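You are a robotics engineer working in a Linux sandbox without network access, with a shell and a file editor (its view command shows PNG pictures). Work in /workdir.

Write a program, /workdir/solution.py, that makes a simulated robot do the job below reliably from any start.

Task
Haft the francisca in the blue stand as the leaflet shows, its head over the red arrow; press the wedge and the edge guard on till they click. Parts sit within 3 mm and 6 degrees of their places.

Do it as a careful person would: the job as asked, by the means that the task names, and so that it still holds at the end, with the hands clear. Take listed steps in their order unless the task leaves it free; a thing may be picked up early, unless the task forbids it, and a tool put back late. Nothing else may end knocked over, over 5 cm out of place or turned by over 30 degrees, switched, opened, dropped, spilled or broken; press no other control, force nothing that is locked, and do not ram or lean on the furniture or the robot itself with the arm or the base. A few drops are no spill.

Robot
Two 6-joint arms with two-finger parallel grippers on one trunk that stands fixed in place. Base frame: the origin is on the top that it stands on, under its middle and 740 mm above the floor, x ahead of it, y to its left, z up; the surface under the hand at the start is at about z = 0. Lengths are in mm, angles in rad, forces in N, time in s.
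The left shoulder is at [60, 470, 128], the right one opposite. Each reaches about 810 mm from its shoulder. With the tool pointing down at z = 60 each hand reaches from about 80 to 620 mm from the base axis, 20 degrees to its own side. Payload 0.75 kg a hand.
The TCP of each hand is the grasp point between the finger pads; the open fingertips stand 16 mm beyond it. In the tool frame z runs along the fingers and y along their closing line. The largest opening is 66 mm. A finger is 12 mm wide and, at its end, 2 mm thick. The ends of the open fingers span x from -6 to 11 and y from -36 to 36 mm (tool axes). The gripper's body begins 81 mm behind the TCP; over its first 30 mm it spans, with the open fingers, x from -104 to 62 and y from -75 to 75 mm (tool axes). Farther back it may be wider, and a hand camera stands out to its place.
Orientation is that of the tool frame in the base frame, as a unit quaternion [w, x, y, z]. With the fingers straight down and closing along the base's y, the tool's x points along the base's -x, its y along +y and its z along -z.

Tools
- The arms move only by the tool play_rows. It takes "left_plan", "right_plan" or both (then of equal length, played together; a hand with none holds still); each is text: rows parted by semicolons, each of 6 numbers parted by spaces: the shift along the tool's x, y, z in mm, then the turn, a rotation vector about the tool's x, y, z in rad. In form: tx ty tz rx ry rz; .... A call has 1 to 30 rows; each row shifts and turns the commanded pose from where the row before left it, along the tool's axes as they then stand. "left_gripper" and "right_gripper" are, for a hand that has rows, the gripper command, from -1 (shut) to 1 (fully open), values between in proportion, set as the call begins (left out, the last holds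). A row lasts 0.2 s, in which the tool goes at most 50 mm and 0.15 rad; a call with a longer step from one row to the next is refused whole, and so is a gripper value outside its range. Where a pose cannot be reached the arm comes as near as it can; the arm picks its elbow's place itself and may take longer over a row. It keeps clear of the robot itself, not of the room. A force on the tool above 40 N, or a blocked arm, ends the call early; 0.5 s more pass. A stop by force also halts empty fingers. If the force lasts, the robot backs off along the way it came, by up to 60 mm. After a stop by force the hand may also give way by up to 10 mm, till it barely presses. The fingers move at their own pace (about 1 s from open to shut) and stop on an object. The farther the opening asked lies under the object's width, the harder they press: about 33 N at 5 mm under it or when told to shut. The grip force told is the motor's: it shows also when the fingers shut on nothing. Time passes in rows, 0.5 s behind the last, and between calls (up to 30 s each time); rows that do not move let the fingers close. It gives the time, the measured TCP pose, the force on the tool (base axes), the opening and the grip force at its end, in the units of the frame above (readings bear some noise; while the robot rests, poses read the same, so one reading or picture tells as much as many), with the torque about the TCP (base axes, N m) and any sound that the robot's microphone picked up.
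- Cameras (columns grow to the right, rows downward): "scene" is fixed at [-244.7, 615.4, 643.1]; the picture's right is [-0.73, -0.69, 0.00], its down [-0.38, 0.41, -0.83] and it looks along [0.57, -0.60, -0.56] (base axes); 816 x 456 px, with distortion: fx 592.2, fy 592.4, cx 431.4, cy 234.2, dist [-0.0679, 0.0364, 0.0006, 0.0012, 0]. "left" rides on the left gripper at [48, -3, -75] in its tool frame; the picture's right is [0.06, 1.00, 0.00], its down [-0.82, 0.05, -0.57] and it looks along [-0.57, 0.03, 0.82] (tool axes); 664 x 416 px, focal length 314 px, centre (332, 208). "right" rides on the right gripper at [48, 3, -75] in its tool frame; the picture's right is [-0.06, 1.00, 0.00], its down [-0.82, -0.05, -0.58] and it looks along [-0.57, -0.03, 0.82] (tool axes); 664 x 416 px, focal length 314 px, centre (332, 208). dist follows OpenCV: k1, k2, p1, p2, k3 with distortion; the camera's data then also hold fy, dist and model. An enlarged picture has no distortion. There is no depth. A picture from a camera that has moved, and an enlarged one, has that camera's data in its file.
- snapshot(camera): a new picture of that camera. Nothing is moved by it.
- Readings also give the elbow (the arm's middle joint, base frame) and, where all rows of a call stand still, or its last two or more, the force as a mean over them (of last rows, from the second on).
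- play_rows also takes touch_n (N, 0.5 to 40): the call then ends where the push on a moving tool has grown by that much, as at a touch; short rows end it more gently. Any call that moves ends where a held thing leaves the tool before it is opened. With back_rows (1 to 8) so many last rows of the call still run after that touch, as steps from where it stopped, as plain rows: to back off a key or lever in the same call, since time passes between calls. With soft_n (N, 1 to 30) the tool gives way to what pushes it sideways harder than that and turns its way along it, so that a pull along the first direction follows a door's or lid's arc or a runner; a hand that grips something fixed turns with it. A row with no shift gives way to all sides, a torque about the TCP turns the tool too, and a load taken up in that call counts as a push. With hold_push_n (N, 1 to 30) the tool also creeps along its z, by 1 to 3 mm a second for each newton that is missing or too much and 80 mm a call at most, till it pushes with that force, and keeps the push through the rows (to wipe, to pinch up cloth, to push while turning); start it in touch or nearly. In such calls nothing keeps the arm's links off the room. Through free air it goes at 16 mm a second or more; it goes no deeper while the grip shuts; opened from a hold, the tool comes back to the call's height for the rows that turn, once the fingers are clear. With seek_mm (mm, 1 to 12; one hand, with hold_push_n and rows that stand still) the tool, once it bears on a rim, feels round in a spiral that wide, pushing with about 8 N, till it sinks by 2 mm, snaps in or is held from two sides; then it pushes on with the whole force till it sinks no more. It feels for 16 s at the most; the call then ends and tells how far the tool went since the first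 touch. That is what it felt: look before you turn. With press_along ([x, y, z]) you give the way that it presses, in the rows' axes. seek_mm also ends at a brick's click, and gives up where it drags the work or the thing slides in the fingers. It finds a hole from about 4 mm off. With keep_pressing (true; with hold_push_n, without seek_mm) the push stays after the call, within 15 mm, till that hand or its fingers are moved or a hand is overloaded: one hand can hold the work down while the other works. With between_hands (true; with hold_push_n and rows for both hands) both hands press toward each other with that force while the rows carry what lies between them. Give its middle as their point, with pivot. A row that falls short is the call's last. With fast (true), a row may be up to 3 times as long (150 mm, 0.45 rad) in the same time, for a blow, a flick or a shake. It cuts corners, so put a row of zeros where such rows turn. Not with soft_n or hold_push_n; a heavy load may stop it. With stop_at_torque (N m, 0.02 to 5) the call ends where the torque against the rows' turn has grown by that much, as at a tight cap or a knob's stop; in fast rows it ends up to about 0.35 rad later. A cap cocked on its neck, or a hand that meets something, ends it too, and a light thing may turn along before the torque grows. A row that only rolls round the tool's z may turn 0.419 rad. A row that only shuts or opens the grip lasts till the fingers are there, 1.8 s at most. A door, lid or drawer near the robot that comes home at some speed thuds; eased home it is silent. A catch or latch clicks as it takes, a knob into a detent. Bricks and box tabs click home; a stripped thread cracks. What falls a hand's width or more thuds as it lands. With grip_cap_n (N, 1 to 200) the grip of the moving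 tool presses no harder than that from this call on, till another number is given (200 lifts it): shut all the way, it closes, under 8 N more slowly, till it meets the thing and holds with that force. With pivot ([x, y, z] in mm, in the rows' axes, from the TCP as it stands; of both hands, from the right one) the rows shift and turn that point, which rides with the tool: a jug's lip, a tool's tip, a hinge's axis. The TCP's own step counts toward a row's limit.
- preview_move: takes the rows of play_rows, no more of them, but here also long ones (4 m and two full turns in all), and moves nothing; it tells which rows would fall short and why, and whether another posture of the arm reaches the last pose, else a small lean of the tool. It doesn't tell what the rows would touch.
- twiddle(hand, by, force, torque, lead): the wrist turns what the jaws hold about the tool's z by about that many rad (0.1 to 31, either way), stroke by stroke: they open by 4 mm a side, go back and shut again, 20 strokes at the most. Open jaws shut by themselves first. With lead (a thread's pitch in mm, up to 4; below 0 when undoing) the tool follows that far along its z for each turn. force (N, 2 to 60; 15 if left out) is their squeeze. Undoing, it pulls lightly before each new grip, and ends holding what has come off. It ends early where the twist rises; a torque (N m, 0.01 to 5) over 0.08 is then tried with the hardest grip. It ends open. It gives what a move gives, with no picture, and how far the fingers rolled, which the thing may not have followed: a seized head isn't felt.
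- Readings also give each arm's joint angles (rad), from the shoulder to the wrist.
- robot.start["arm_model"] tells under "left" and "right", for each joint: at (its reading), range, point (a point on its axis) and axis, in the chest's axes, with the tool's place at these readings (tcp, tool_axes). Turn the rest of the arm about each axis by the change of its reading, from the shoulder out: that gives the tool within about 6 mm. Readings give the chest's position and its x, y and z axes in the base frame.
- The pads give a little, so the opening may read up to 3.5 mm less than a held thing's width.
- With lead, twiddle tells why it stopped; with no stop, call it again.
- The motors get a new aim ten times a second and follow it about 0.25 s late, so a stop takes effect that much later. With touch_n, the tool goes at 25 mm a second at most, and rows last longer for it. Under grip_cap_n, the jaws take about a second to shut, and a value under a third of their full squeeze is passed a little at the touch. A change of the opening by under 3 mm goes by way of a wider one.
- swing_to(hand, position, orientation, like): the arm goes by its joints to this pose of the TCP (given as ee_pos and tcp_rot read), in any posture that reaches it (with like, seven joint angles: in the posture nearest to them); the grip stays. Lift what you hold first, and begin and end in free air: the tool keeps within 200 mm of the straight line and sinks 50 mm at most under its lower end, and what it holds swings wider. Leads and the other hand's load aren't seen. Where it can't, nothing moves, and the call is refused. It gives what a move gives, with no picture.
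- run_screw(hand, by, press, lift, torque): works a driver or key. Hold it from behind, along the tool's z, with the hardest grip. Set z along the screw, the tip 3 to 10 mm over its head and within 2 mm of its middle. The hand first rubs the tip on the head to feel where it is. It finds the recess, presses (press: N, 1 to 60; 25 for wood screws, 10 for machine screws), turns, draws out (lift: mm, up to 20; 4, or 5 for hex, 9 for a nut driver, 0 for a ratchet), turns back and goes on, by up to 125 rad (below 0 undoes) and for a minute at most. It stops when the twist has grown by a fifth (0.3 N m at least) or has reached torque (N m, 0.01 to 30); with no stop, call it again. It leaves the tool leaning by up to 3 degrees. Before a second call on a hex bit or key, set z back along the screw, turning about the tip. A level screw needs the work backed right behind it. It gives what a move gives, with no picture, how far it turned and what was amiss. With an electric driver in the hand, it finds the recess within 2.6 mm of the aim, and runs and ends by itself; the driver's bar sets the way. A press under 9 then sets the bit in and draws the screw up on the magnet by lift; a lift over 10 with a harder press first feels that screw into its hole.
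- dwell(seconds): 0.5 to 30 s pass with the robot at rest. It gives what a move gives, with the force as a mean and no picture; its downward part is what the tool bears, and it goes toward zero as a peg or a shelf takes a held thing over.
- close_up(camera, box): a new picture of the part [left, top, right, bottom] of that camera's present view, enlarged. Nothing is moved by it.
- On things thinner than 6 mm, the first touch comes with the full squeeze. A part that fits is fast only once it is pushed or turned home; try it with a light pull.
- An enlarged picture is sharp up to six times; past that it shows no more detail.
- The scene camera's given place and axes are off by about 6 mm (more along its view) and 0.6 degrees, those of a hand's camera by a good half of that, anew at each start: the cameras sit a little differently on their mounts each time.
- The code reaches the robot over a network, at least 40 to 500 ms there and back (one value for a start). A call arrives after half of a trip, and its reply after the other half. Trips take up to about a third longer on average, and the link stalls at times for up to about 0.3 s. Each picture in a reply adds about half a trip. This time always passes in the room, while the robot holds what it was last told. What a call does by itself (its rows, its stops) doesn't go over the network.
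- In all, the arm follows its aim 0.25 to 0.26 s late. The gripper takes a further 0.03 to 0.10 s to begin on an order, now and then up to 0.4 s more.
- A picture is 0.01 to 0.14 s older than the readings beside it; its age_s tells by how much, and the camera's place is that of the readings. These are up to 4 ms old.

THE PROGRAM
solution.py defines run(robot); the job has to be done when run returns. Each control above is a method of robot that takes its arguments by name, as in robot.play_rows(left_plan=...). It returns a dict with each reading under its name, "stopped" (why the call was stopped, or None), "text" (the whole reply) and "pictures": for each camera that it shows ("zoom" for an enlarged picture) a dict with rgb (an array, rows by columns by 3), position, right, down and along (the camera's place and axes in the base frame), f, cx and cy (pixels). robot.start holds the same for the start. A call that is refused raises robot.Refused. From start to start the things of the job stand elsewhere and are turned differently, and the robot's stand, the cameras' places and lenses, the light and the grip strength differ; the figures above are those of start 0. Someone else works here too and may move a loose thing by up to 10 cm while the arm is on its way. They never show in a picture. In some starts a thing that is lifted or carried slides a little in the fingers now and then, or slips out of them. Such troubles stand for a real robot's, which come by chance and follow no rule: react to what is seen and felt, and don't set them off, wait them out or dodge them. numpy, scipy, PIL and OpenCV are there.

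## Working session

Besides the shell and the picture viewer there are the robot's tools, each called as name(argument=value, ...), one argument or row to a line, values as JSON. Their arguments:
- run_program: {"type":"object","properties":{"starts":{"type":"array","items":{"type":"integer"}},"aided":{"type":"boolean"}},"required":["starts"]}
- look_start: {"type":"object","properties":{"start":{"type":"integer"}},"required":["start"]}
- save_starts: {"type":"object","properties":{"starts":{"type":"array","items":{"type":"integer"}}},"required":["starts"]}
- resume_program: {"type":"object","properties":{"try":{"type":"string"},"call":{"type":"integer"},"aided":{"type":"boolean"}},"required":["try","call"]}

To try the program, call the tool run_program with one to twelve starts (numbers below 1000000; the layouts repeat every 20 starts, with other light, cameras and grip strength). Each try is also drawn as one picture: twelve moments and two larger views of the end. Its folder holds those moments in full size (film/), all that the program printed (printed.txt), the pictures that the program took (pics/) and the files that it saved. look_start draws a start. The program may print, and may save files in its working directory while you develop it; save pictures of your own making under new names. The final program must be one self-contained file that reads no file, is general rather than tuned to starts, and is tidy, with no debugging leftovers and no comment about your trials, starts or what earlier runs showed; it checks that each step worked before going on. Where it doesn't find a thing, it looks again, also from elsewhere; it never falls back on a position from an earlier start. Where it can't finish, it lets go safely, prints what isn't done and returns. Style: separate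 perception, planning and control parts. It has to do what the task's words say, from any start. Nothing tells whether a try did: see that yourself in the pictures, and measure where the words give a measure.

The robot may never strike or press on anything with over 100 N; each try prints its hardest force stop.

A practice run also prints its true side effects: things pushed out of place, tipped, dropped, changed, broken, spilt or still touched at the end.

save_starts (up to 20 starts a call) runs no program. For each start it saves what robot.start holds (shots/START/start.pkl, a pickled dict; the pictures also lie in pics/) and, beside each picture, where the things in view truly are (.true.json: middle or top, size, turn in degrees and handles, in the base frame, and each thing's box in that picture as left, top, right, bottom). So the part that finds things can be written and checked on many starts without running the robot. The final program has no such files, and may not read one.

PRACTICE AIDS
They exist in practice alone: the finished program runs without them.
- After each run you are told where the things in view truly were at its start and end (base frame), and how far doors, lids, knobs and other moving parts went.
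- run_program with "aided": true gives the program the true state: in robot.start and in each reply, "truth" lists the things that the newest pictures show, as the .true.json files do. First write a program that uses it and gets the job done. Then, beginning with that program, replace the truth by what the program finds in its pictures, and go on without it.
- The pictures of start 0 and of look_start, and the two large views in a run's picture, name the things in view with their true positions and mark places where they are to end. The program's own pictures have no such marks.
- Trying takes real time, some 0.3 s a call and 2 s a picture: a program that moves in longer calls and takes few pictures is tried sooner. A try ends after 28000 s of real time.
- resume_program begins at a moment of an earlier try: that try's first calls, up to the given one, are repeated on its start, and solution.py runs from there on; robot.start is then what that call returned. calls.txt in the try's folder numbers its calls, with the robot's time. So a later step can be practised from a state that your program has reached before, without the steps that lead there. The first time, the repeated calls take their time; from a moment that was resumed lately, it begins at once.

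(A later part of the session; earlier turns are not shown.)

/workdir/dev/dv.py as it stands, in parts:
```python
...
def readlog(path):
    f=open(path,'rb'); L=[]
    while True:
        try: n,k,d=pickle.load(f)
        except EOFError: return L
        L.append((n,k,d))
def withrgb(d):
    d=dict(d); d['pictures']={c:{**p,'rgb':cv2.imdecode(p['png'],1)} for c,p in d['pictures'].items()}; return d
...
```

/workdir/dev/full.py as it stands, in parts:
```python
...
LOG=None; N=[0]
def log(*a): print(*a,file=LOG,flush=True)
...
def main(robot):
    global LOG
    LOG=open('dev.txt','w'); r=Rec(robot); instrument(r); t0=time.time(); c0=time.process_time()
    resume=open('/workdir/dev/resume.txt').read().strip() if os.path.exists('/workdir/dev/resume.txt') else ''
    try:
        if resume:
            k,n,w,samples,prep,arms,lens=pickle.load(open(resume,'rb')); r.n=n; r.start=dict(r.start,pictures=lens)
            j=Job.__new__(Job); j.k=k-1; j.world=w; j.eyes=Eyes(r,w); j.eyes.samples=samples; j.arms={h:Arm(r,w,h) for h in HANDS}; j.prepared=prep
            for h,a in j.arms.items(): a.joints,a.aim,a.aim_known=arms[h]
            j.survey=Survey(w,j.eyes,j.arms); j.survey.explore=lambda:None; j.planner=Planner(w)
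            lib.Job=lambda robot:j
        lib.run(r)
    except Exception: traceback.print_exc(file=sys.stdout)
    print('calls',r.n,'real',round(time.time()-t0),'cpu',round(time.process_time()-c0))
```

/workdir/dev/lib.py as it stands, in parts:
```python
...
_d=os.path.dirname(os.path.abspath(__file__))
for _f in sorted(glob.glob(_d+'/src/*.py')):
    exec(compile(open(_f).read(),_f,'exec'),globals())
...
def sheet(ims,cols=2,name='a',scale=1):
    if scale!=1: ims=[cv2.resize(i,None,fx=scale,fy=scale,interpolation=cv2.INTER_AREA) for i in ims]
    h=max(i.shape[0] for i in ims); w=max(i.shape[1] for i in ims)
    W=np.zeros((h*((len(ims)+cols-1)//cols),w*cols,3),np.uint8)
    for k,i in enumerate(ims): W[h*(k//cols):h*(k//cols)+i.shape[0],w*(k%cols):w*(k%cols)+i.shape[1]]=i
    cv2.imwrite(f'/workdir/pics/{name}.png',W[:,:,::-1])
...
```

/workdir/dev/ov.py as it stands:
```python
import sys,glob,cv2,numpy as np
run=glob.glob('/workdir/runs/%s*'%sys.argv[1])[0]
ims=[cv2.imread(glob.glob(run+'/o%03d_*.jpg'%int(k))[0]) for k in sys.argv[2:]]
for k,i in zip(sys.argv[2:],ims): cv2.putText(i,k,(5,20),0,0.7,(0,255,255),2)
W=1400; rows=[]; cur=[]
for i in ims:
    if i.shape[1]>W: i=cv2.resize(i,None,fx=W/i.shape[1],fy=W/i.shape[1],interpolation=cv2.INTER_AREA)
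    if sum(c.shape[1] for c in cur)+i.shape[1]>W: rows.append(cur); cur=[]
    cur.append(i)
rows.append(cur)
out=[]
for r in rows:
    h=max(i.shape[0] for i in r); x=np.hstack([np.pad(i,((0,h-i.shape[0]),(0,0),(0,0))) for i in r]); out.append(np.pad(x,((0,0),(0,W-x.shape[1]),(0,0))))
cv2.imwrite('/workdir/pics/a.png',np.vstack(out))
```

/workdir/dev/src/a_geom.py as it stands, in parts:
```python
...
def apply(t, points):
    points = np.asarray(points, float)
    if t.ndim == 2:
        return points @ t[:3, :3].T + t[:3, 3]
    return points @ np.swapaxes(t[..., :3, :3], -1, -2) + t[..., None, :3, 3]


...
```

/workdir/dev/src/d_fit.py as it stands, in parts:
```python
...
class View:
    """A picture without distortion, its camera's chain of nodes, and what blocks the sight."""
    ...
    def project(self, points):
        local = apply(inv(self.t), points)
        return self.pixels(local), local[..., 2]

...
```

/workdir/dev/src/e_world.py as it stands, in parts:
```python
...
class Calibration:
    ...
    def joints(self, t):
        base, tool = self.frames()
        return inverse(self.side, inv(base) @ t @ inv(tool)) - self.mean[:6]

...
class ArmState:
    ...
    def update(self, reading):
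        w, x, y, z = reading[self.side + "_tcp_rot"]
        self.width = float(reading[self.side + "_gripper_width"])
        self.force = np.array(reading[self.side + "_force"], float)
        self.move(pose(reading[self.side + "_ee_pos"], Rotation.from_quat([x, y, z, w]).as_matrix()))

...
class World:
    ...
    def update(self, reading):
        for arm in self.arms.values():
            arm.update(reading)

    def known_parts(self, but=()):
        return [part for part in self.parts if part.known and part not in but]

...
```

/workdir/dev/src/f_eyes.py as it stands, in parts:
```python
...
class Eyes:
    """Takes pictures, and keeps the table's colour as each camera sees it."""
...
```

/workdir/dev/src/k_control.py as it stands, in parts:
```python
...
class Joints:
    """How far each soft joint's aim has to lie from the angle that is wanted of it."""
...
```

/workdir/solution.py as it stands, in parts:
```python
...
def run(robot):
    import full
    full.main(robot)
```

View /workdir/pics/a.png

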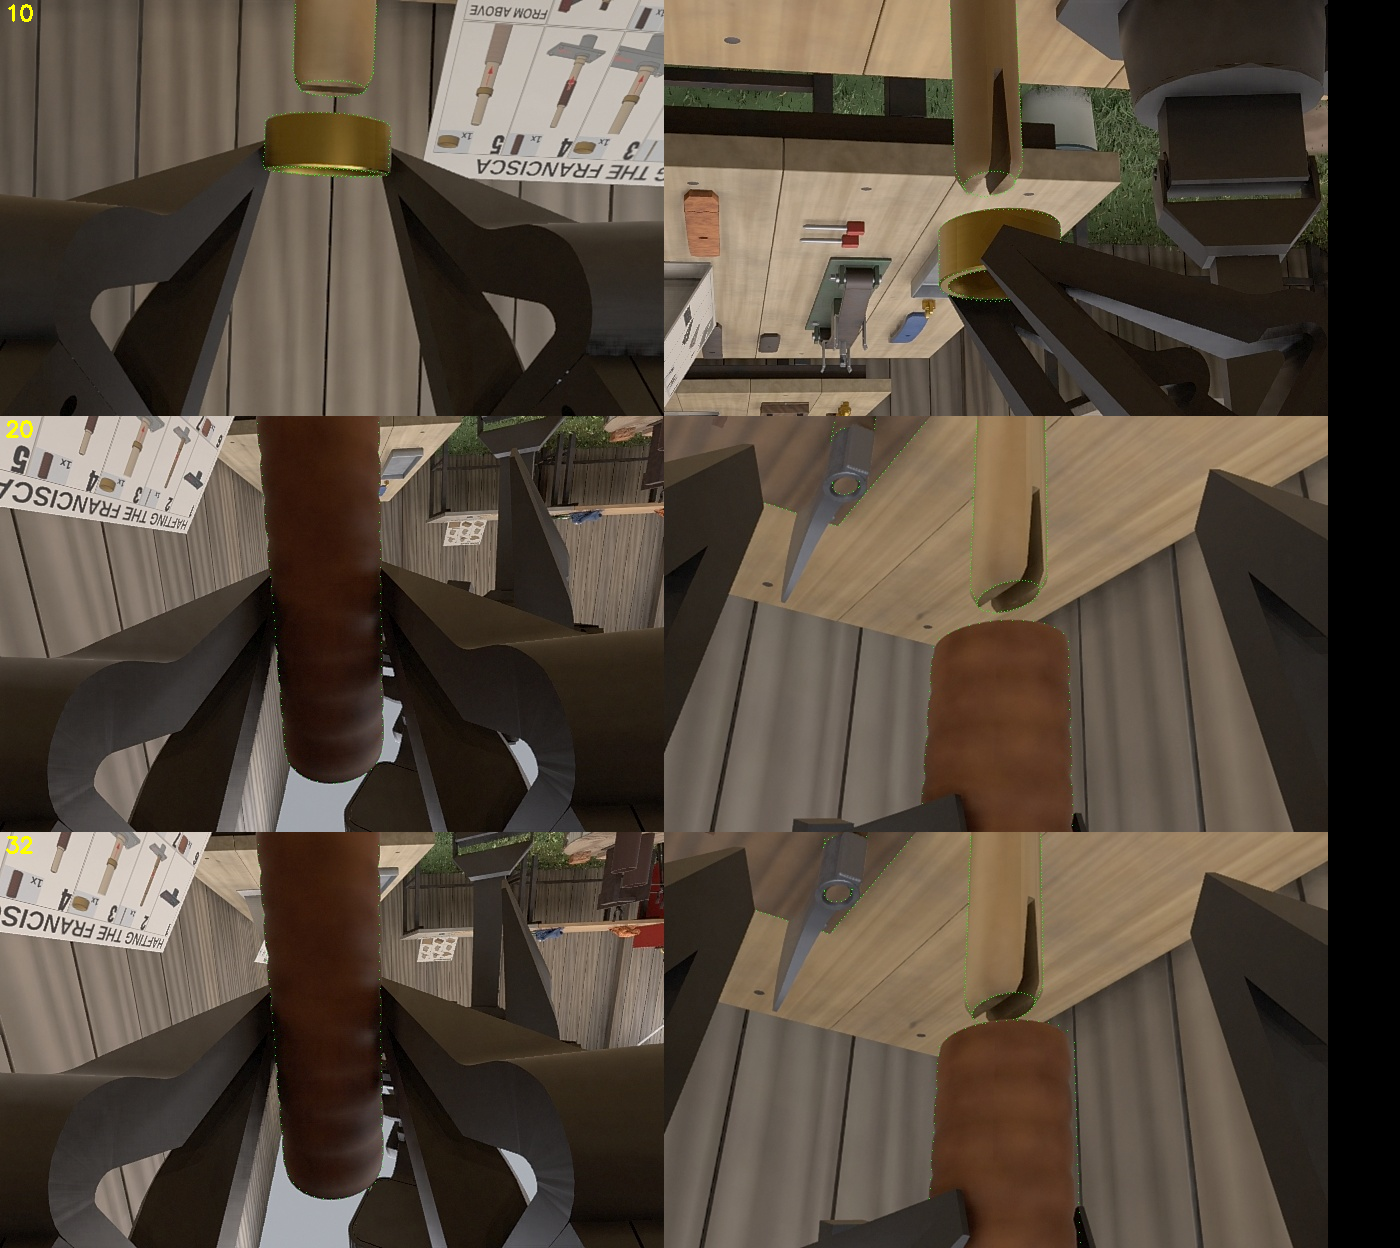

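```bash
cd /workdir/dev; cat > /tmp/q.py <<'EOF'
import sys; sys.path.insert(0,'/workdir/dev')
from dv import *
L=readlog('/workdir/runs/028_start17/log.pkl')
import collections
print(collections.Counter((n,len(d.get('pictures',{}))) for n,k,d in L))
for i in list(range(252,261))+list(range(360,365)):
    n,k,d=L[i]; print(i,n,d.get('left_ee_pos'),d.get('left_gripper_width'),d.get('left_grasp_force'),d.get('left_force'),d.get('heard'),[(t['centre'],t['yaw'],t['tilt']) for t in d.get('truth',[]) if 'ring' in t['name']], d['text'][:0])
print(L[256][2]['text'][:900])
EOF
python3 /tmp/q.py; grep -n "fit .*head" /workdir/runs/028_start17/dev.txt | cut -c1-250; ls /workdir/runs/028_start17 | tail -30; ls /workdir/runs/028_start17/pics | wc -l
```

```text
Counter({('play_rows', 0): 299, ('snapshot', 1): 114, ('close_up', 1): 81, ('swing_to', 0): 4, ('start', 3): 1, ('dwell', 0): 1})
252 snapshot None None None None None [([85.0, 136.0, 7.0], 163.0, 0), ([315.0, 79.0, 31.0], -85.0, 0)] 
253 play_rows [81.3, 147.3, 25.3] 58.8 0.0 [-1.5, 5.2, 2.7] None [([85.0, 136.0, 7.0], 163.0, 0), ([315.0, 79.0, 31.0], -85.0, 0)] 
254 play_rows [76.6, 142.3, 20.5] 58.8 0.1 [-0.9, 4.0, 4.2] None [([85.0, 136.0, 7.0], 163.0, 0), ([315.0, 79.0, 31.0], -85.0, 0)] 
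255 play_rows [76.2, 141.8, 20.2] 35.0 32.9 [-0.7, 5.0, 2.2] None [([84.0, 137.0, 7.0], 163.0, 0), ([315.0, 79.0, 31.0], -85.0, 0)] 
256 play_rows [79.0, 142.9, 87.7] 0.2 23.9 [0.9, -0.7, 1.4] None [([79.0, 144.0, 7.0], 163.0, 0), ([315.0, 79.0, 31.0], -85.0, 0)] 
257 play_rows [79.0, 142.9, 87.7] 0.2 23.6 [0.7, -1.1, 1.6] None [([79.0, 144.0, 7.0], 163.0, 0), ([315.0, 79.0, 31.0], -85.0, 0)] 
258 play_rows [79.0, 143.0, 87.7] 0.2 23.4 [0.5, -0.4, 0.9] None [([79.0, 144.0, 7.0], 163.0, 0), ([315.0, 79.0, 31.0], -85.0, 0)] 
259 play_rows [79.0, 143.0, 87.7] 0.2 24.0 [0.2, -0.3, 1.8] None [([79.0, 144.0, 7.0], 163.0, 0), ([315.0, 79.0, 31.0], -85.0, 0)] 
260 play_rows [79.0, 143.0, 87.6] 0.2 24.3 [-0.8, 0.0, 1.8] None [([79.0, 144.0, 7.0], 163.0, 0), ([315.0, 79.0, 31.0], -85.0, 0)] 
360 play_rows [68.4, 126.4, 19.2] 59.1 0.1 [-1.7, 6.0, 3.5] None [([77.0, 120.0, 7.0], 131.0, 0)] 
361 play_rows [68.1, 126.2, 19.4] 59.1 0.2 [2.4, -3.9, -5.0] None [([77.0, 120.0, 7.0], 131.0, 0)] 
362 play_rows [67.1, 126.0, 20.6] 36.3 32.7 [1.5, -5.4, 0.3] None [([75.0, 121.0, 7.0], 130.0, 0)] 
363 play_rows [70.5, 127.7, 89.5] 0.1 22.4 [-2.8, 3.1, 0.8] None [([74.0, 123.0, 7.0], 125.0, 0)] 
364 play_rows [70.5, 127.7, 89.5] 0.1 22.7 [-2.5, 3.1, 0.7] None [([74.0, 123.0, 7.0], 125.0, 0)] 
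clock: 406.0
left_ee_pos: [79.0, 142.9, 87.7]
left_tcp_rot: [0.151, 0.848, 0.367, -0.352]
left_force: [0.9, -0.7, 1.4]
left_mean force: [-1.17, -0.15, -6.0]
left_moment: [0.12, -0.03, 0.0]
left_gripper_width: 0.2
left_grasp_force: 23.9
left_joint angles: [1.093, -0.091, 0.0, 2.407, 1.073, 0.862, -1.984]
left_elbow: [76.5, 442.0, 433.8]
right_ee_pos: [228.3, -400.7, 330.2]
right_tcp_rot: [0.084, -0.146, 0.985, 0.03]
right_force: [1.7, 1.5, 1.5]
right_mean force: [0.95, 0.33, 1.61]
right_moment: [-0.06, -0.04, 0.03]
right_gripper_width: 65.7
right_grasp_force: 0.1
right_joint angles: [0.367, -0.627, 0.0, 1.784, 0.023, 1.808, 0.079]
right_elbow: [-60.7, -516.3, 406.1]
left joints allow a turn about the tool's z of: [1.047, -5.061]
chest position: [-0.0, 0.0, 127.9]
chest axes: [[1.0, 0.0, 0.0], [0.0, 1.0, 0.0], [0.0, 0.0, 1.0]]
stopped in row 10 (left hand): the held thing left the tool; th
339:   fit 104 [('head', [0.76], [-0.1, 0.2, 1.3, -0.1, 1.1, 0.1])] fx 0.71 arms [[-0.3, 0.0, 0.4, 0.4, 0.3, 0.1]]
o092_ring.jpg
o093_ring.jpg
o094_ring.jpg
o095_ring.jpg
o096_ring.jpg
o097_ring.jpg
o098_collar.jpg
o099_collar.jpg
o100_hold.jpg
o101_collar.jpg
o102_collar.jpg
o103_collar.jpg
o104_head.jpg
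pics
printed.txt
solution.py
state01.pkl
state02.pkl
state03.pkl
state04.pkl
state05.pkl
state06.pkl
state07.pkl
state08.pkl
state09.pkl
state10.pkl
state11.pkl
state12.pkl
state13.pkl
state14.pkl
396
```

```bash
cd /workdir/runs/028_start17; k=$(ls o*head* | head -1 | cut -c2-4); python3 /workdir/dev/ov.py 028 57 9 88 $k 8 61
```

```text
(no output)
```

View /workdir/pics/a.png

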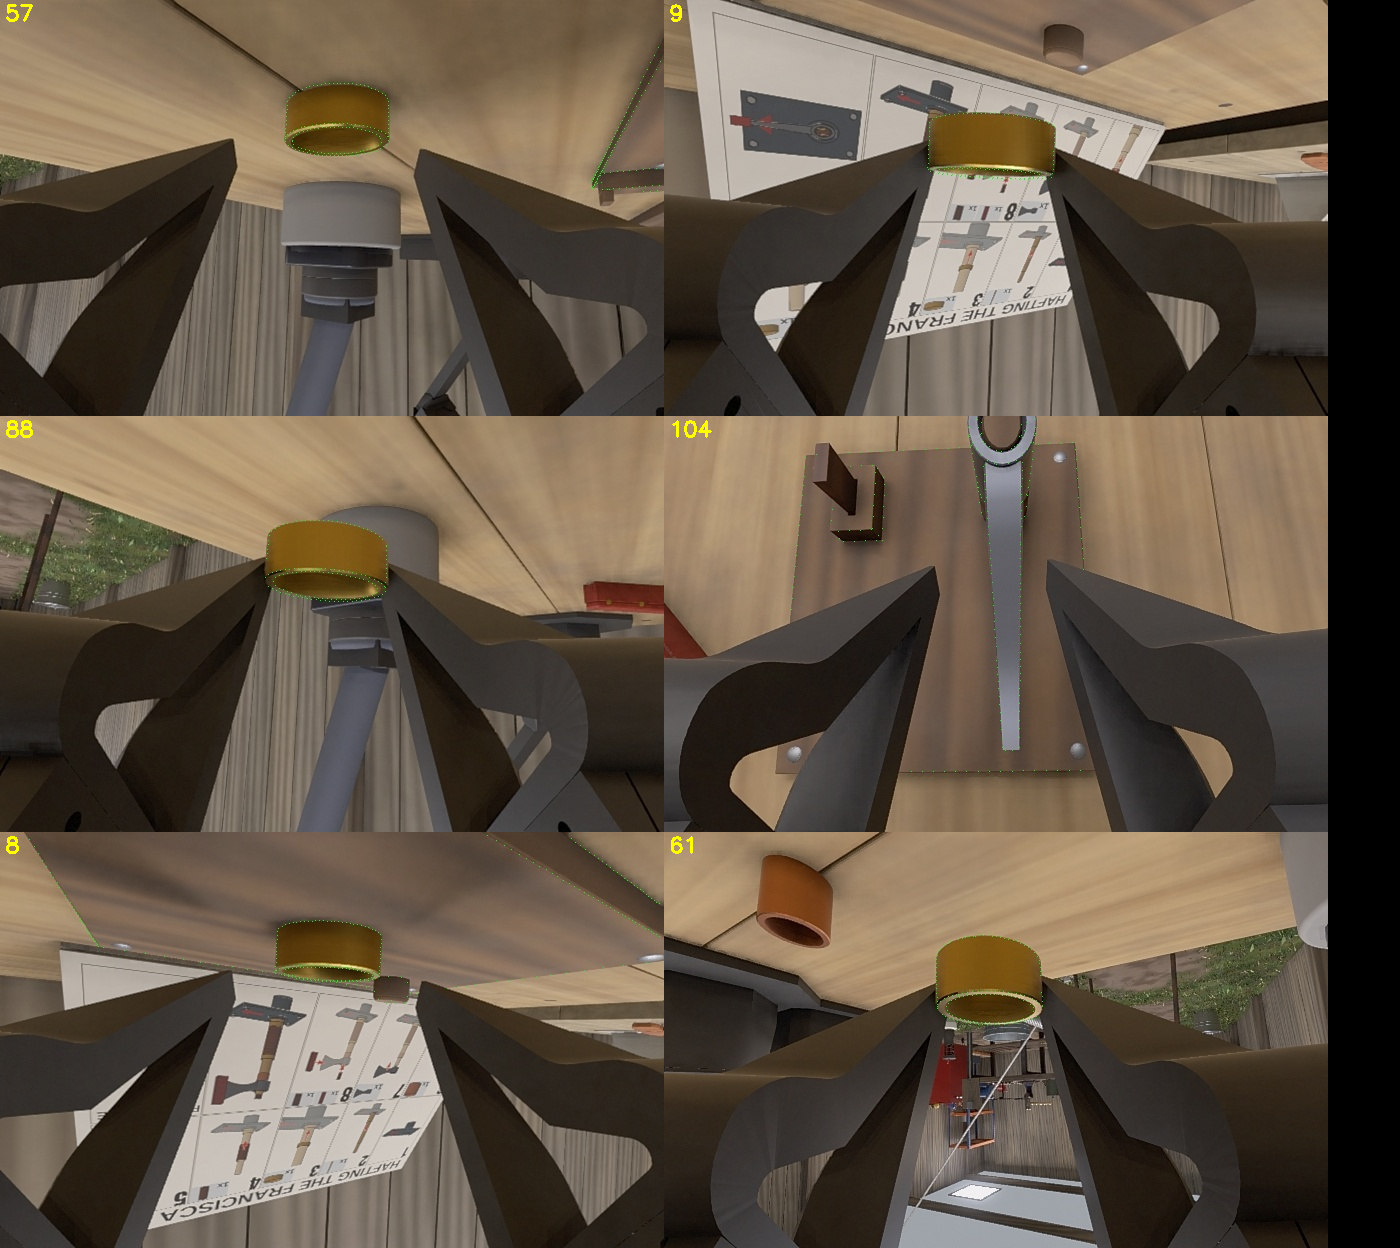

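```bash
cd /workdir/dev; cp -r src /workdir/runs/028_start17/src
python3 - <<'EOF'
import re
s=open('lib.py').read()
s=s.replace("for _f in sorted(glob.glob(_d+'/src/*.py')):","for _f in sorted(glob.glob(os.environ.get('SRC',_d+'/src')+'/*.py')):")
open('lib.py','w').write(s)
s=open('full.py').read()
s=s.replace("LOG=open('dev.txt','w');","os.system('cp -r /workdir/dev/src src'); LOG=open('dev.txt','w');")
open('full.py','w').write(s)
EOF
cat > rp.py <<'EOF'
"""replays a logged run with the code that it ran: python3 -c 'import rp' with RUN=028"""
import os,glob,sys
RUN=glob.glob('/workdir/runs/%s*'%os.environ['RUN'])[0]; os.environ.setdefault('SRC',RUN+'/src')
from dv import *
import lib
class Done(BaseException): pass
class Fake:
    class Refused(Exception): pass
    def __init__(s,until=10**9):
        s.L=readlog(RUN+'/log.pkl'); s.start=withrgb(s.L[0][2]); s.i=0; s.n=0; s.until=until
    def __getattr__(s,n):
        def f(**k):
            s.i+=1; s.n+=1
            if s.i>=len(s.L) or s.n>s.until: raise Done
            m,kk,d=s.L[s.i]; assert m==n,(s.i,m,n); s.last=withrgb(d); return s.last
        return f
def wrap(cls,name,before=None,after=None):
    f=getattr(cls,name)
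    def g(self,*a,**k):
        ctx=before(self,*a,**k) if before else None
        r=f(self,*a,**k)
        if after: after(self,r,ctx,*a,**k)
        return r
    setattr(cls,name,g)
def go(r):
    try: lib.run(r)
    except Done: pass
EOF
cat > /tmp/q.py <<'EOF'
import sys; sys.path.insert(0,'/workdir/dev')
from rp import *
r=Fake(340)
def f(a,x,c,tools,speed,free=True):
    if r.n>286:
        want=a.state.calibration.joints(np.asarray(tools)[-1]); j=a.joints
        print(r.n,a.side,free,'q',(a.state.q/DEG).round(),'err',((want-a.state.q)/DEG).round(2),'lead',j.lead,'bias',(j.bias/DEG).round(2),'d',(np.asarray(tools)[-1][:3,3]-a.state.t[:3,3]).round(1),a.state.force)
wrap(Arm,'follow',None,f)
probs=[]
def m(e,views,bodies,nodes):
    probs.append(pickle.dumps((r.n,r.last['truth'],e.world,[(cv2.imencode('.png',v.rgb)[1],{k:x for k,x in v.__dict__.items() if k not in('rgb','smooth','paints')}) for v in views],bodies,nodes)))
wrap(Eyes,'measure',m)
go(r)
pickle.dump(probs,open('/tmp/probs028.pkl','wb'))
EOF
RUN=028 python3 /tmp/q.py; ls -la /tmp/probs028.pkl
```

```text
Trouble: the grip cannot be brought in line
Trouble: the left arm was stopped: stopped in row 10 (left hand): the held thing left the tool; the commanded pose is now the measured one
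Trouble: the ring has slipped out of the fingers
Trouble: the ring has slipped out of the fingers
Trouble: the ring is not where it was seen
287 right True q [ 61.  22.  53.  14.  60. -14.] err [-0.05  0.12 -0.52 -0.38  0.49  0.85] lead [ 1.  1.  1.  0. -1. -1.] bias [-0.04  0.02 -0.15  0.    0.17  0.38] d [ 1.2 -0.8  1.2] [0.5 0.9 3.5]
288 left True q [ 49.  -8.  90.  10.  73. -27.] err [-0.21  0.04  0.3   0.11 -0.25 -0.25] lead [ 1.  1. -1.  1. -1. -1.] bias [ 0.   -0.02  0.18 -0.01 -0.11 -0.1 ] d [ 1.1  0.6 -1.8] [-5.1  5.8 -4.2]
290 right True q [ 61.  21.  57.  14.  57. -14.] err [-0.14 -0.07  0.23  0.03 -0.35 -0.17] lead [-1. -1.  1.  1. -1. -1.] bias [-0.1  -0.02 -0.01  0.01 -0.03  0.24] d [ 1.5 -0.4 -0.1] [ 7.5 14.2  6.2]
293 right True q [ 61.  22.  58.  13.  56. -14.] err [ 0.05 -0.16 -0.13  0.18  0.32 -0.58] lead [ 0.  1.  1. -1. -1. -1.] bias [-0.1  -0.1  -0.07  0.1   0.12 -0.05] d [-1.6 -0.4  2. ] [1.6 0.8 3.3]
296 right True q [ 60.  23.  56.  20.  59. -23.] err [-0.29 -0.15  0.42 -0.3  -0.51  0.04] lead [-1.  1. -1.  1.  1. -1.] bias [-0.21 -0.2   0.25 -0.09 -0.22  0.02] d [ 4.  -1.6 -0.6] [ -7.5 -11.5  -7.5]
299 right True q [ 60.  23.  53.  18.  61. -22.] err [-0.08 -0.09  0.18  0.19 -0.15 -0.05] lead [-1.  1. -1. -1.  1.  1.] bias [-0.23 -0.24  0.35  0.01 -0.3   0.01] d [ 0.3 -0.2  0.1] [ -7.7 -11.8  -8.6]
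302 right True q [ 60.  22.  57.  17.  58. -20.] err [ 0.11 -0.36  0.56  0.18 -0.46 -0.18] lead [-1. -1.  1. -1. -1.  1.] bias [-0.14 -0.41  0.63  0.09 -0.51 -0.05] d [-1.6 -0.   0.7] [ 8.1 14.   5.5]
305 right True q [ 60.  22.  57.  19.  58. -22.] err [-0.06  0.05 -0.02  0.08 -0.04 -0.25] lead [-1.  1. -1.  1.  1. -1.] bias [-0.16 -0.37  0.59  0.12 -0.51 -0.15] d [ 0.5  0.  -0.2] [ -7.  -11.3  -6.8]
308 right False q [ 61.  21.  62.  19.  54. -22.] err [-0.22 -0.13  0.17 -0.14 -0.15  0.26] lead [ 1. -1.  1.  1. -1. -1.] bias [-0.14 -0.31  0.49  0.1  -0.42 -0.13] d [ 2.4 -1.4  0.3] [ 8.3 13.4  4.8]
309 right False q [ 60.  21.  67.  20.  48. -25.] err [-0.03  0.12 -0.24 -0.1   0.25  0.73] lead [-1. -1.  1.  1. -1. -1.] bias [-0.11 -0.25  0.41  0.08 -0.35 -0.1 ] d [ 0.4 -0.  -0.1] [ 7.8 12.4  3.2]
310 right False q [ 60.  21.  72.  21.  44. -26.] err [-0.01  0.02 -0.08  0.23  0.11  0.16] lead [-1.  1.  1.  1. -1. -1.] bias [-0.1  -0.22  0.35  0.07 -0.3  -0.09] d [-0.5  0.2  0.4] [1.1 2.1 4.2]
311 right False q [ 60.  21.  72.  21.  45. -26.] err [-0.01 -0.02 -0.14  0.27 -0.44 -0.37] lead [-1.  1.  0.  1.  1.  1.] bias [-0.1  -0.22  0.34  0.07 -0.3  -0.09] d [0.6 1.4 2.5] [-5.3 -9.2 -2.7]
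314 right False q [ 59.  20.  76.  31.  40. -35.] err [-0.39 -0.01  0.07  0.51  0.02 -0.52] lead [-1. -1.  1.  1. -1. -1.] bias [-0.07 -0.15  0.24  0.05 -0.2  -0.06] d [ 2.7 -1.3  0.2] [ 6.2 13.2  1.8]
317 right False q [ 58.  21.  76.  36.  41. -42.] err [-0.24 -0.04  0.21  0.27 -0.29 -0.21] lead [-1.  1. -1.  1.  1. -1.] bias [-0.05 -0.12  0.19  0.04 -0.16 -0.05] d [ 2.3 -0.9 -0.2] [-6.8 -9.9 -2.7]
320 right False q [ 59.  20.  75.  31.  41. -36.] err [-0.21  0.1  -0.09 -0.15  0.1   0.18] lead [ 1. -1. -1. -1. -1.  1.] bias [-0.04 -0.1   0.15  0.03 -0.13 -0.04] d [ 2.3 -0.9 -0.8] [ 1.4  0.3 -5.8]
323 right False q [ 58.  20.  76.  34.  41. -40.] err [-0.21  0.04 -0.27 -0.31 -0.06  0.39] lead [-1.  1.  1.  1.  1. -1.] bias [-0.04 -0.09  0.14  0.03 -0.12 -0.04] d [ 3.1 -0.4  1.4] [-1.   0.4  3.1]
326 right False q [ 59.  20.  78.  31.  38. -36.] err [-0.31 -0.01 -0.11  0.3   0.19 -0.09] lead [ 1. -1.  1. -1. -1.  1.] bias [-0.03 -0.08  0.12  0.03 -0.11 -0.03] d [ 2.1 -1.   0.9] [ 8.5 10.   0.3]
329 right False q [ 59.  20.  75.  31.  41. -36.] err [-0.35 -0.14  0.48  0.43 -0.55 -0.37] lead [-1.  1. -1.  1.  1. -1.] bias [-0.03 -0.07  0.11  0.02 -0.1  -0.03] d [ 3.1 -1.6 -0.6] [-6.3 -9.6 -3.6]
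332 right False q [ 59.  20.  77.  32.  39. -37.] err [-0.08 -0.05 -0.12 -0.57  0.03  0.57] lead [-1. -1.  1.  1. -1. -1.] bias [-0.03 -0.07  0.11  0.02 -0.09 -0.03] d [ 1.7 -0.8  0.8] [ 5.8 11.9  1.8]
335 right False q [ 59.  20.  77.  33.  39. -38.] err [-0.25 -0.13  0.09 -0.24 -0.02  0.36] lead [-1.  1.  1.  1.  0. -1.] bias [-0.03 -0.06  0.1   0.02 -0.09 -0.03] d [ 2.5 -1.7  0.4] [-0.9 -1.7  1.2]
Trouble: the ring cannot be brought in line
339 right False q [ 59.  21.  56.  24.  57. -25.] err [ 0.03 -0.07  0.14  0.61 -0.14 -0.43] lead [-1.  1. -1. -1.  1.  1.] bias [-0.01 -0.03  0.05  0.01 -0.04 -0.01] d [-1.7  0.8  0.7] [ -6.8 -12.5  -8.1]
340 left True q [ 25. -35. 102.  -4. 104.   5.] err [ 0.2   0.17  0.06 -0.21 -0.17  0.41] lead [-1. -1.  1. -1.  1.  1.] bias [ 0.15  0.09  0.08 -0.11 -0.13  0.22] d [ 1.  -0.4 -0.8] [ 2.8 -2.8  5.2]
-rw-r--r-- 1 agent agent 65185937 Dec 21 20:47 /tmp/probs028.pkl
```

```bash
cd /workdir/dev; cat > /tmp/q.py <<'EOF'
import sys; sys.path.insert(0,'/workdir/dev')
from rp import *
r=Fake(499)
D=[]
def b(a,*x,**k): return a.state.q.copy()
def f(a,x,c,tools,speed,free=True):
    want=a.state.calibration.joints(np.asarray(tools)[-1]); j=a.joints
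    fr=sys._getframe(2); names=[]
    while fr and len(names)<4: names.append(fr.f_code.co_name); fr=fr.f_back
    D.append((r.n,a.side,free,c,want,a.state.q.copy(),a.aim.copy(),j.lead.copy(),a.state.held.kind if a.state.held else None,[n for n in names if n not in('g','go')][0]))
wrap(Arm,'follow',b,f)
probs=[]
def m(e,views,bodies,nodes):
    probs.append(pickle.dumps((r.n,r.last['truth'],e.world,[(cv2.imencode('.png',v.rgb)[1],{k:x for k,x in v.__dict__.items() if k not in('rgb','smooth','paints')}) for v in views],bodies,nodes)))
wrap(Eyes,'measure',m)
go(r)
pickle.dump(probs,open('/tmp/probs028.pkl','wb')); pickle.dump(D,open('/tmp/moves028.pkl','wb'))
EOF
RUN=028 python3 /tmp/q.py >/dev/null; cat > /tmp/q2.py <<'EOF'
import sys; sys.path.insert(0,'/workdir/dev')
from dv import *
D=pickle.load(open('/tmp/moves028.pkl','rb'))
class S: pass
for side in HANDS:
    rows=[d for d in D if d[1]==side and d[9] not in('press',) and d[8]!='head']
    st=S(); st.side=side; st.held=None; J=Joints(st)
    sag=np.array([J.aim(d[5],0)-d[5] for d in rows])/DEG
    lag=np.array([d[6]-d[5] for d in rows])/DEG; mv=np.array([d[5]-d[3] for d in rows])/DEG; lead=np.array([d[7] for d in rows]); err=np.array([d[4]-d[5] for d in rows])/DEG
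    for j in range(6):
        ok=(np.abs(mv[:,j])>0.15)&(lead[:,j]!=0)
        A=np.c_[np.ones(ok.sum()),sag[ok,j],lead[ok,j],lead[ok,j]*np.abs(sag[ok,j])]
        if j in(0,5): A=A[:,[0,2]]
        c=np.linalg.lstsq(A,lag[ok,j],rcond=None)[0]; res=lag[ok,j]-A@c
        print(side,j,ok.sum(),c,'res %.2f'%res.std(),'err now %.2f'%np.sqrt((err[ok,j]**2).mean()),'small moves err %.2f'%np.sqrt((err[~ok,j]**2).mean()),'sag range',sag[:,j].min().round(2),sag[:,j].max().round(2))
    big=np.abs(mv[:,0])>0.15
    print(np.c_[[d[0] for d in rows],np.array([d[5][0] for d in rows])/DEG,mv[:,0],lead[:,0],lag[:,0]][:70:2].T)
EOF
python3 /tmp/q2.py
```

```text
left 0 69 [-0.03  0.24] res 0.21 err now 0.23 small moves err 0.11 sag range 0.0 0.0
left 1 93 [0.09 1.17 0.08 0.64] res 0.15 err now 0.18 small moves err 0.12 sag range -1.16 -0.13
left 2 92 [0.07 1.11 0.25 0.36] res 0.23 err now 0.24 small moves err 0.14 sag range -0.67 -0.28
left 3 94 [-0.    1.02  0.08  0.21] res 0.19 err now 0.25 small moves err 0.14 sag range -0.47 0.28
left 4 101 [ 0.04  1.23  0.13 -0.13] res 0.20 err now 0.20 small moves err 0.06 sag range -0.11 0.18
left 5 97 [-0.04  0.42] res 0.25 err now 0.28 small moves err 0.27 sag range 0.0 0.0
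[[  6.    13.    20.    31.    48.    51.    53.    58.    64.    68.    80.    84.    87.    92.    98.   100.   104.   108.   110.   118.   136.   191.   250.   253.   263.   268.   274.   340.
  356.   359.   361.   375.   380.   385.   392.  ]
 [ 39.04  59.72  25.01  25.03  79.69  79.14  79.32  83.13  82.98  83.16  77.2   70.6   69.04  78.53  79.61  79.7   79.55  79.61  79.67  85.6   57.11  56.68  55.27  61.27  42.15  59.06  24.72  25.49
   57.81  63.88  65.26  26.04  -6.72  85.84  62.67]
 [ -0.06  36.84 -59.44 -21.91  -1.31  -0.43  -0.05   3.56  -0.1    0.15 -13.17  -2.61  -0.31   0.04   0.14   0.03  -0.12   0.02  -0.01   5.92  31.57  31.67  -2.06   0.6  -20.43  33.81 -74.38 -23.72
   -1.98   1.21   0.07  -2.6   -2.4   68.54   2.62]
 [  0.     1.    -1.    -1.    -1.    -1.     0.     1.     0.     1.    -1.    -1.    -1.     0.     1.    -1.    -1.     0.     0.     1.     1.     1.    -1.     1.    -1.     1.    -1.    -1.
   -1.     1.     1.    -1.    -1.     1.     1.  ]
 [  0.06   0.34  -0.08  -0.14  -0.39  -0.14   0.09   0.25   0.13   0.35  -0.03  -0.1   -0.04  -0.06   0.31  -0.44  -0.31  -0.01   0.01   0.26  -0.     0.17  -0.43   0.25  -0.23   0.05   0.38   0.05
   -0.48   0.28   0.3   -0.61  -0.43   0.12   0.09]]
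right 0 67 [-0.16  0.27] res 0.23 err now 0.26 small moves err 0.09 sag range 0.0 0.0
right 1 86 [0.1  1.18 0.18 0.47] res 0.19 err now 0.20 small moves err 0.14 sag range -1.39 -0.22
right 2 91 [0.38 1.37 0.3  0.18] res 0.32 err now 0.32 small moves err 0.25 sag range -0.72 -0.41
right 3 86 [ 0.02  0.97  0.15 -0.16] res 0.30 err now 0.33 small moves err 0.25 sag range -0.37 0.45
right 4 89 [-0.05  1.79  0.06 -0.23] res 0.21 err now 0.23 small moves err 0.11 sag range -0.17 0.15
right 5 89 [0.03 0.25] res 0.36 err now 0.39 small moves err 0.26 sag range 0.0 0.0
[[  8.    32.    38.    44.    78.   124.   128.   130.   133.   138.   144.   150.   156.   162.   169.   177.   182.   185.   190.   196.   202.   204.   208.   214.   216.   218.   228.   230.
  233.   242.   277.   281.   283.   287.   293.  ]
 [ 54.26  86.39  58.24  21.48  21.54  33.77  36.99  37.51  37.41  55.11  51.72  52.95  52.25  47.93  33.07  36.91  33.81  31.33  55.07  53.74  53.64  53.6   53.55  53.4   53.51  53.6   54.43  54.87
   53.28  48.73  71.92  74.3   74.79  61.23  61.46]
 [ -0.11  64.3   13.46   0.12 -22.56  -0.94  -0.89  -0.01  -0.11   0.01  -2.22   0.19   0.54  -2.37 -14.77   4.94  -1.41  -0.77  24.13  -1.51  -0.18   0.    -0.2   -0.12   0.08   0.01   4.88   0.
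   -1.62  -4.35  50.81   0.46   0.02 -13.64  -0.02]
 [  0.     1.     1.     0.    -1.     1.    -1.     0.    -1.     0.    -1.     1.     1.    -1.    -1.     1.    -1.    -1.     1.    -1.    -1.     0.    -1.    -1.     1.     1.     1.     1.
   -1.    -1.    -1.     1.     1.     1.     0.  ]
 [  0.11  -0.14   0.44   0.41  -0.39   0.21  -0.38  -0.06  -0.31   0.04  -0.35   0.43   0.28  -0.32  -0.29   0.16  -0.29  -0.44   0.27  -0.25  -0.44  -0.02  -0.38  -0.31   0.37   0.47   0.25   0.37
   -0.19  -0.2   -0.62  -0.15  -0.05   0.24  -0.08]]
```

```bash
cd /workdir/dev; cat > pb.py <<'EOF'
"""saved fit problems"""
from dv import *
def load(b):
    n,T,w,vs,bodies,nodes=pickle.loads(b); views=[]
    for png,d in vs:
        v=View.__new__(View); v.__dict__.update(d); v.rgb=cv2.imdecode(png,1); v.smooth=cv2.GaussianBlur(v.rgb.astype(np.float32),(0,0),0.8); views.append(v)
    for p in w.parts: p.mesh=MESHES[p.kind]
    e=Eyes(None,w)
    return n,T,w,e,views,bodies,nodes
def true_of(T,p):
    c=apply(p.t,p.mesh.middle); c=[(np.linalg.norm(np.array(t['centre'])-c),i) for i,t in enumerate(T) if t['name'].split()[-1]==p.kind]
    return T[min(c)[1]] if c and min(c)[0]<15 else None
def yaw(t): return np.arctan2(t[1,0],t[0,0])/DEG
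def wrap180(a): return (a+90)%180-90
EOF
cat > /tmp/q.py <<'EOF'
import sys; sys.path.insert(0,'/workdir/dev')
from pb import *
PB=pickle.load(open('/tmp/probs028.pkl','rb'))
ims=[]
for k,b in enumerate(PB):
    n,T,w,e,views,bodies,nodes=load(b)
    if n in (92,139,193,292,449+4,403,107,201):
        print(n)
    if len(views)>1 and k%6==0 and len(ims)<6 and k>6:
        v=views[1]; h=w.parts[0]; Fit([v],[h],[h.node],(4,2,1),w.known_parts())
        px,dep=v.project(apply(h.t,[0,0,295])); s=v.f/dep; r=int(32*s); u,vv=px.astype(int)
        M=np.array([[220/r,0,220-u*220/r],[0,220/r,220-vv*220/r]])
        im=cv2.warpAffine(v.rgb,M,(440,440),flags=cv2.INTER_CUBIC)
        for sx in(1,-1):
          for z,hw in((312,3),(306.8,2.7),(290,1.5),(280,1)):
            for sy in(1,-1):
                a,bb=(10.3,6.3) if z==312 else (12.5,8.5)
                p=v.project(apply(h.t,[sx*a*np.sqrt(1-(hw/bb)**2),sy*hw,z]))[0]@M[:,:2].T+M[:,2]
                cv2.circle(im,tuple(p.round().astype(int)),1,(0,255,0),-1)
        cv2.putText(im,'%d %.0f %s'%(n,yaw(h.t),true_of(T,h) and true_of(T,h)['yaw']),(5,20),0,0.6,(255,255,0),2); ims.append(im)
sheet(ims,3)
EOF
python3 /tmp/q.py
```

```text
201
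292
292
```

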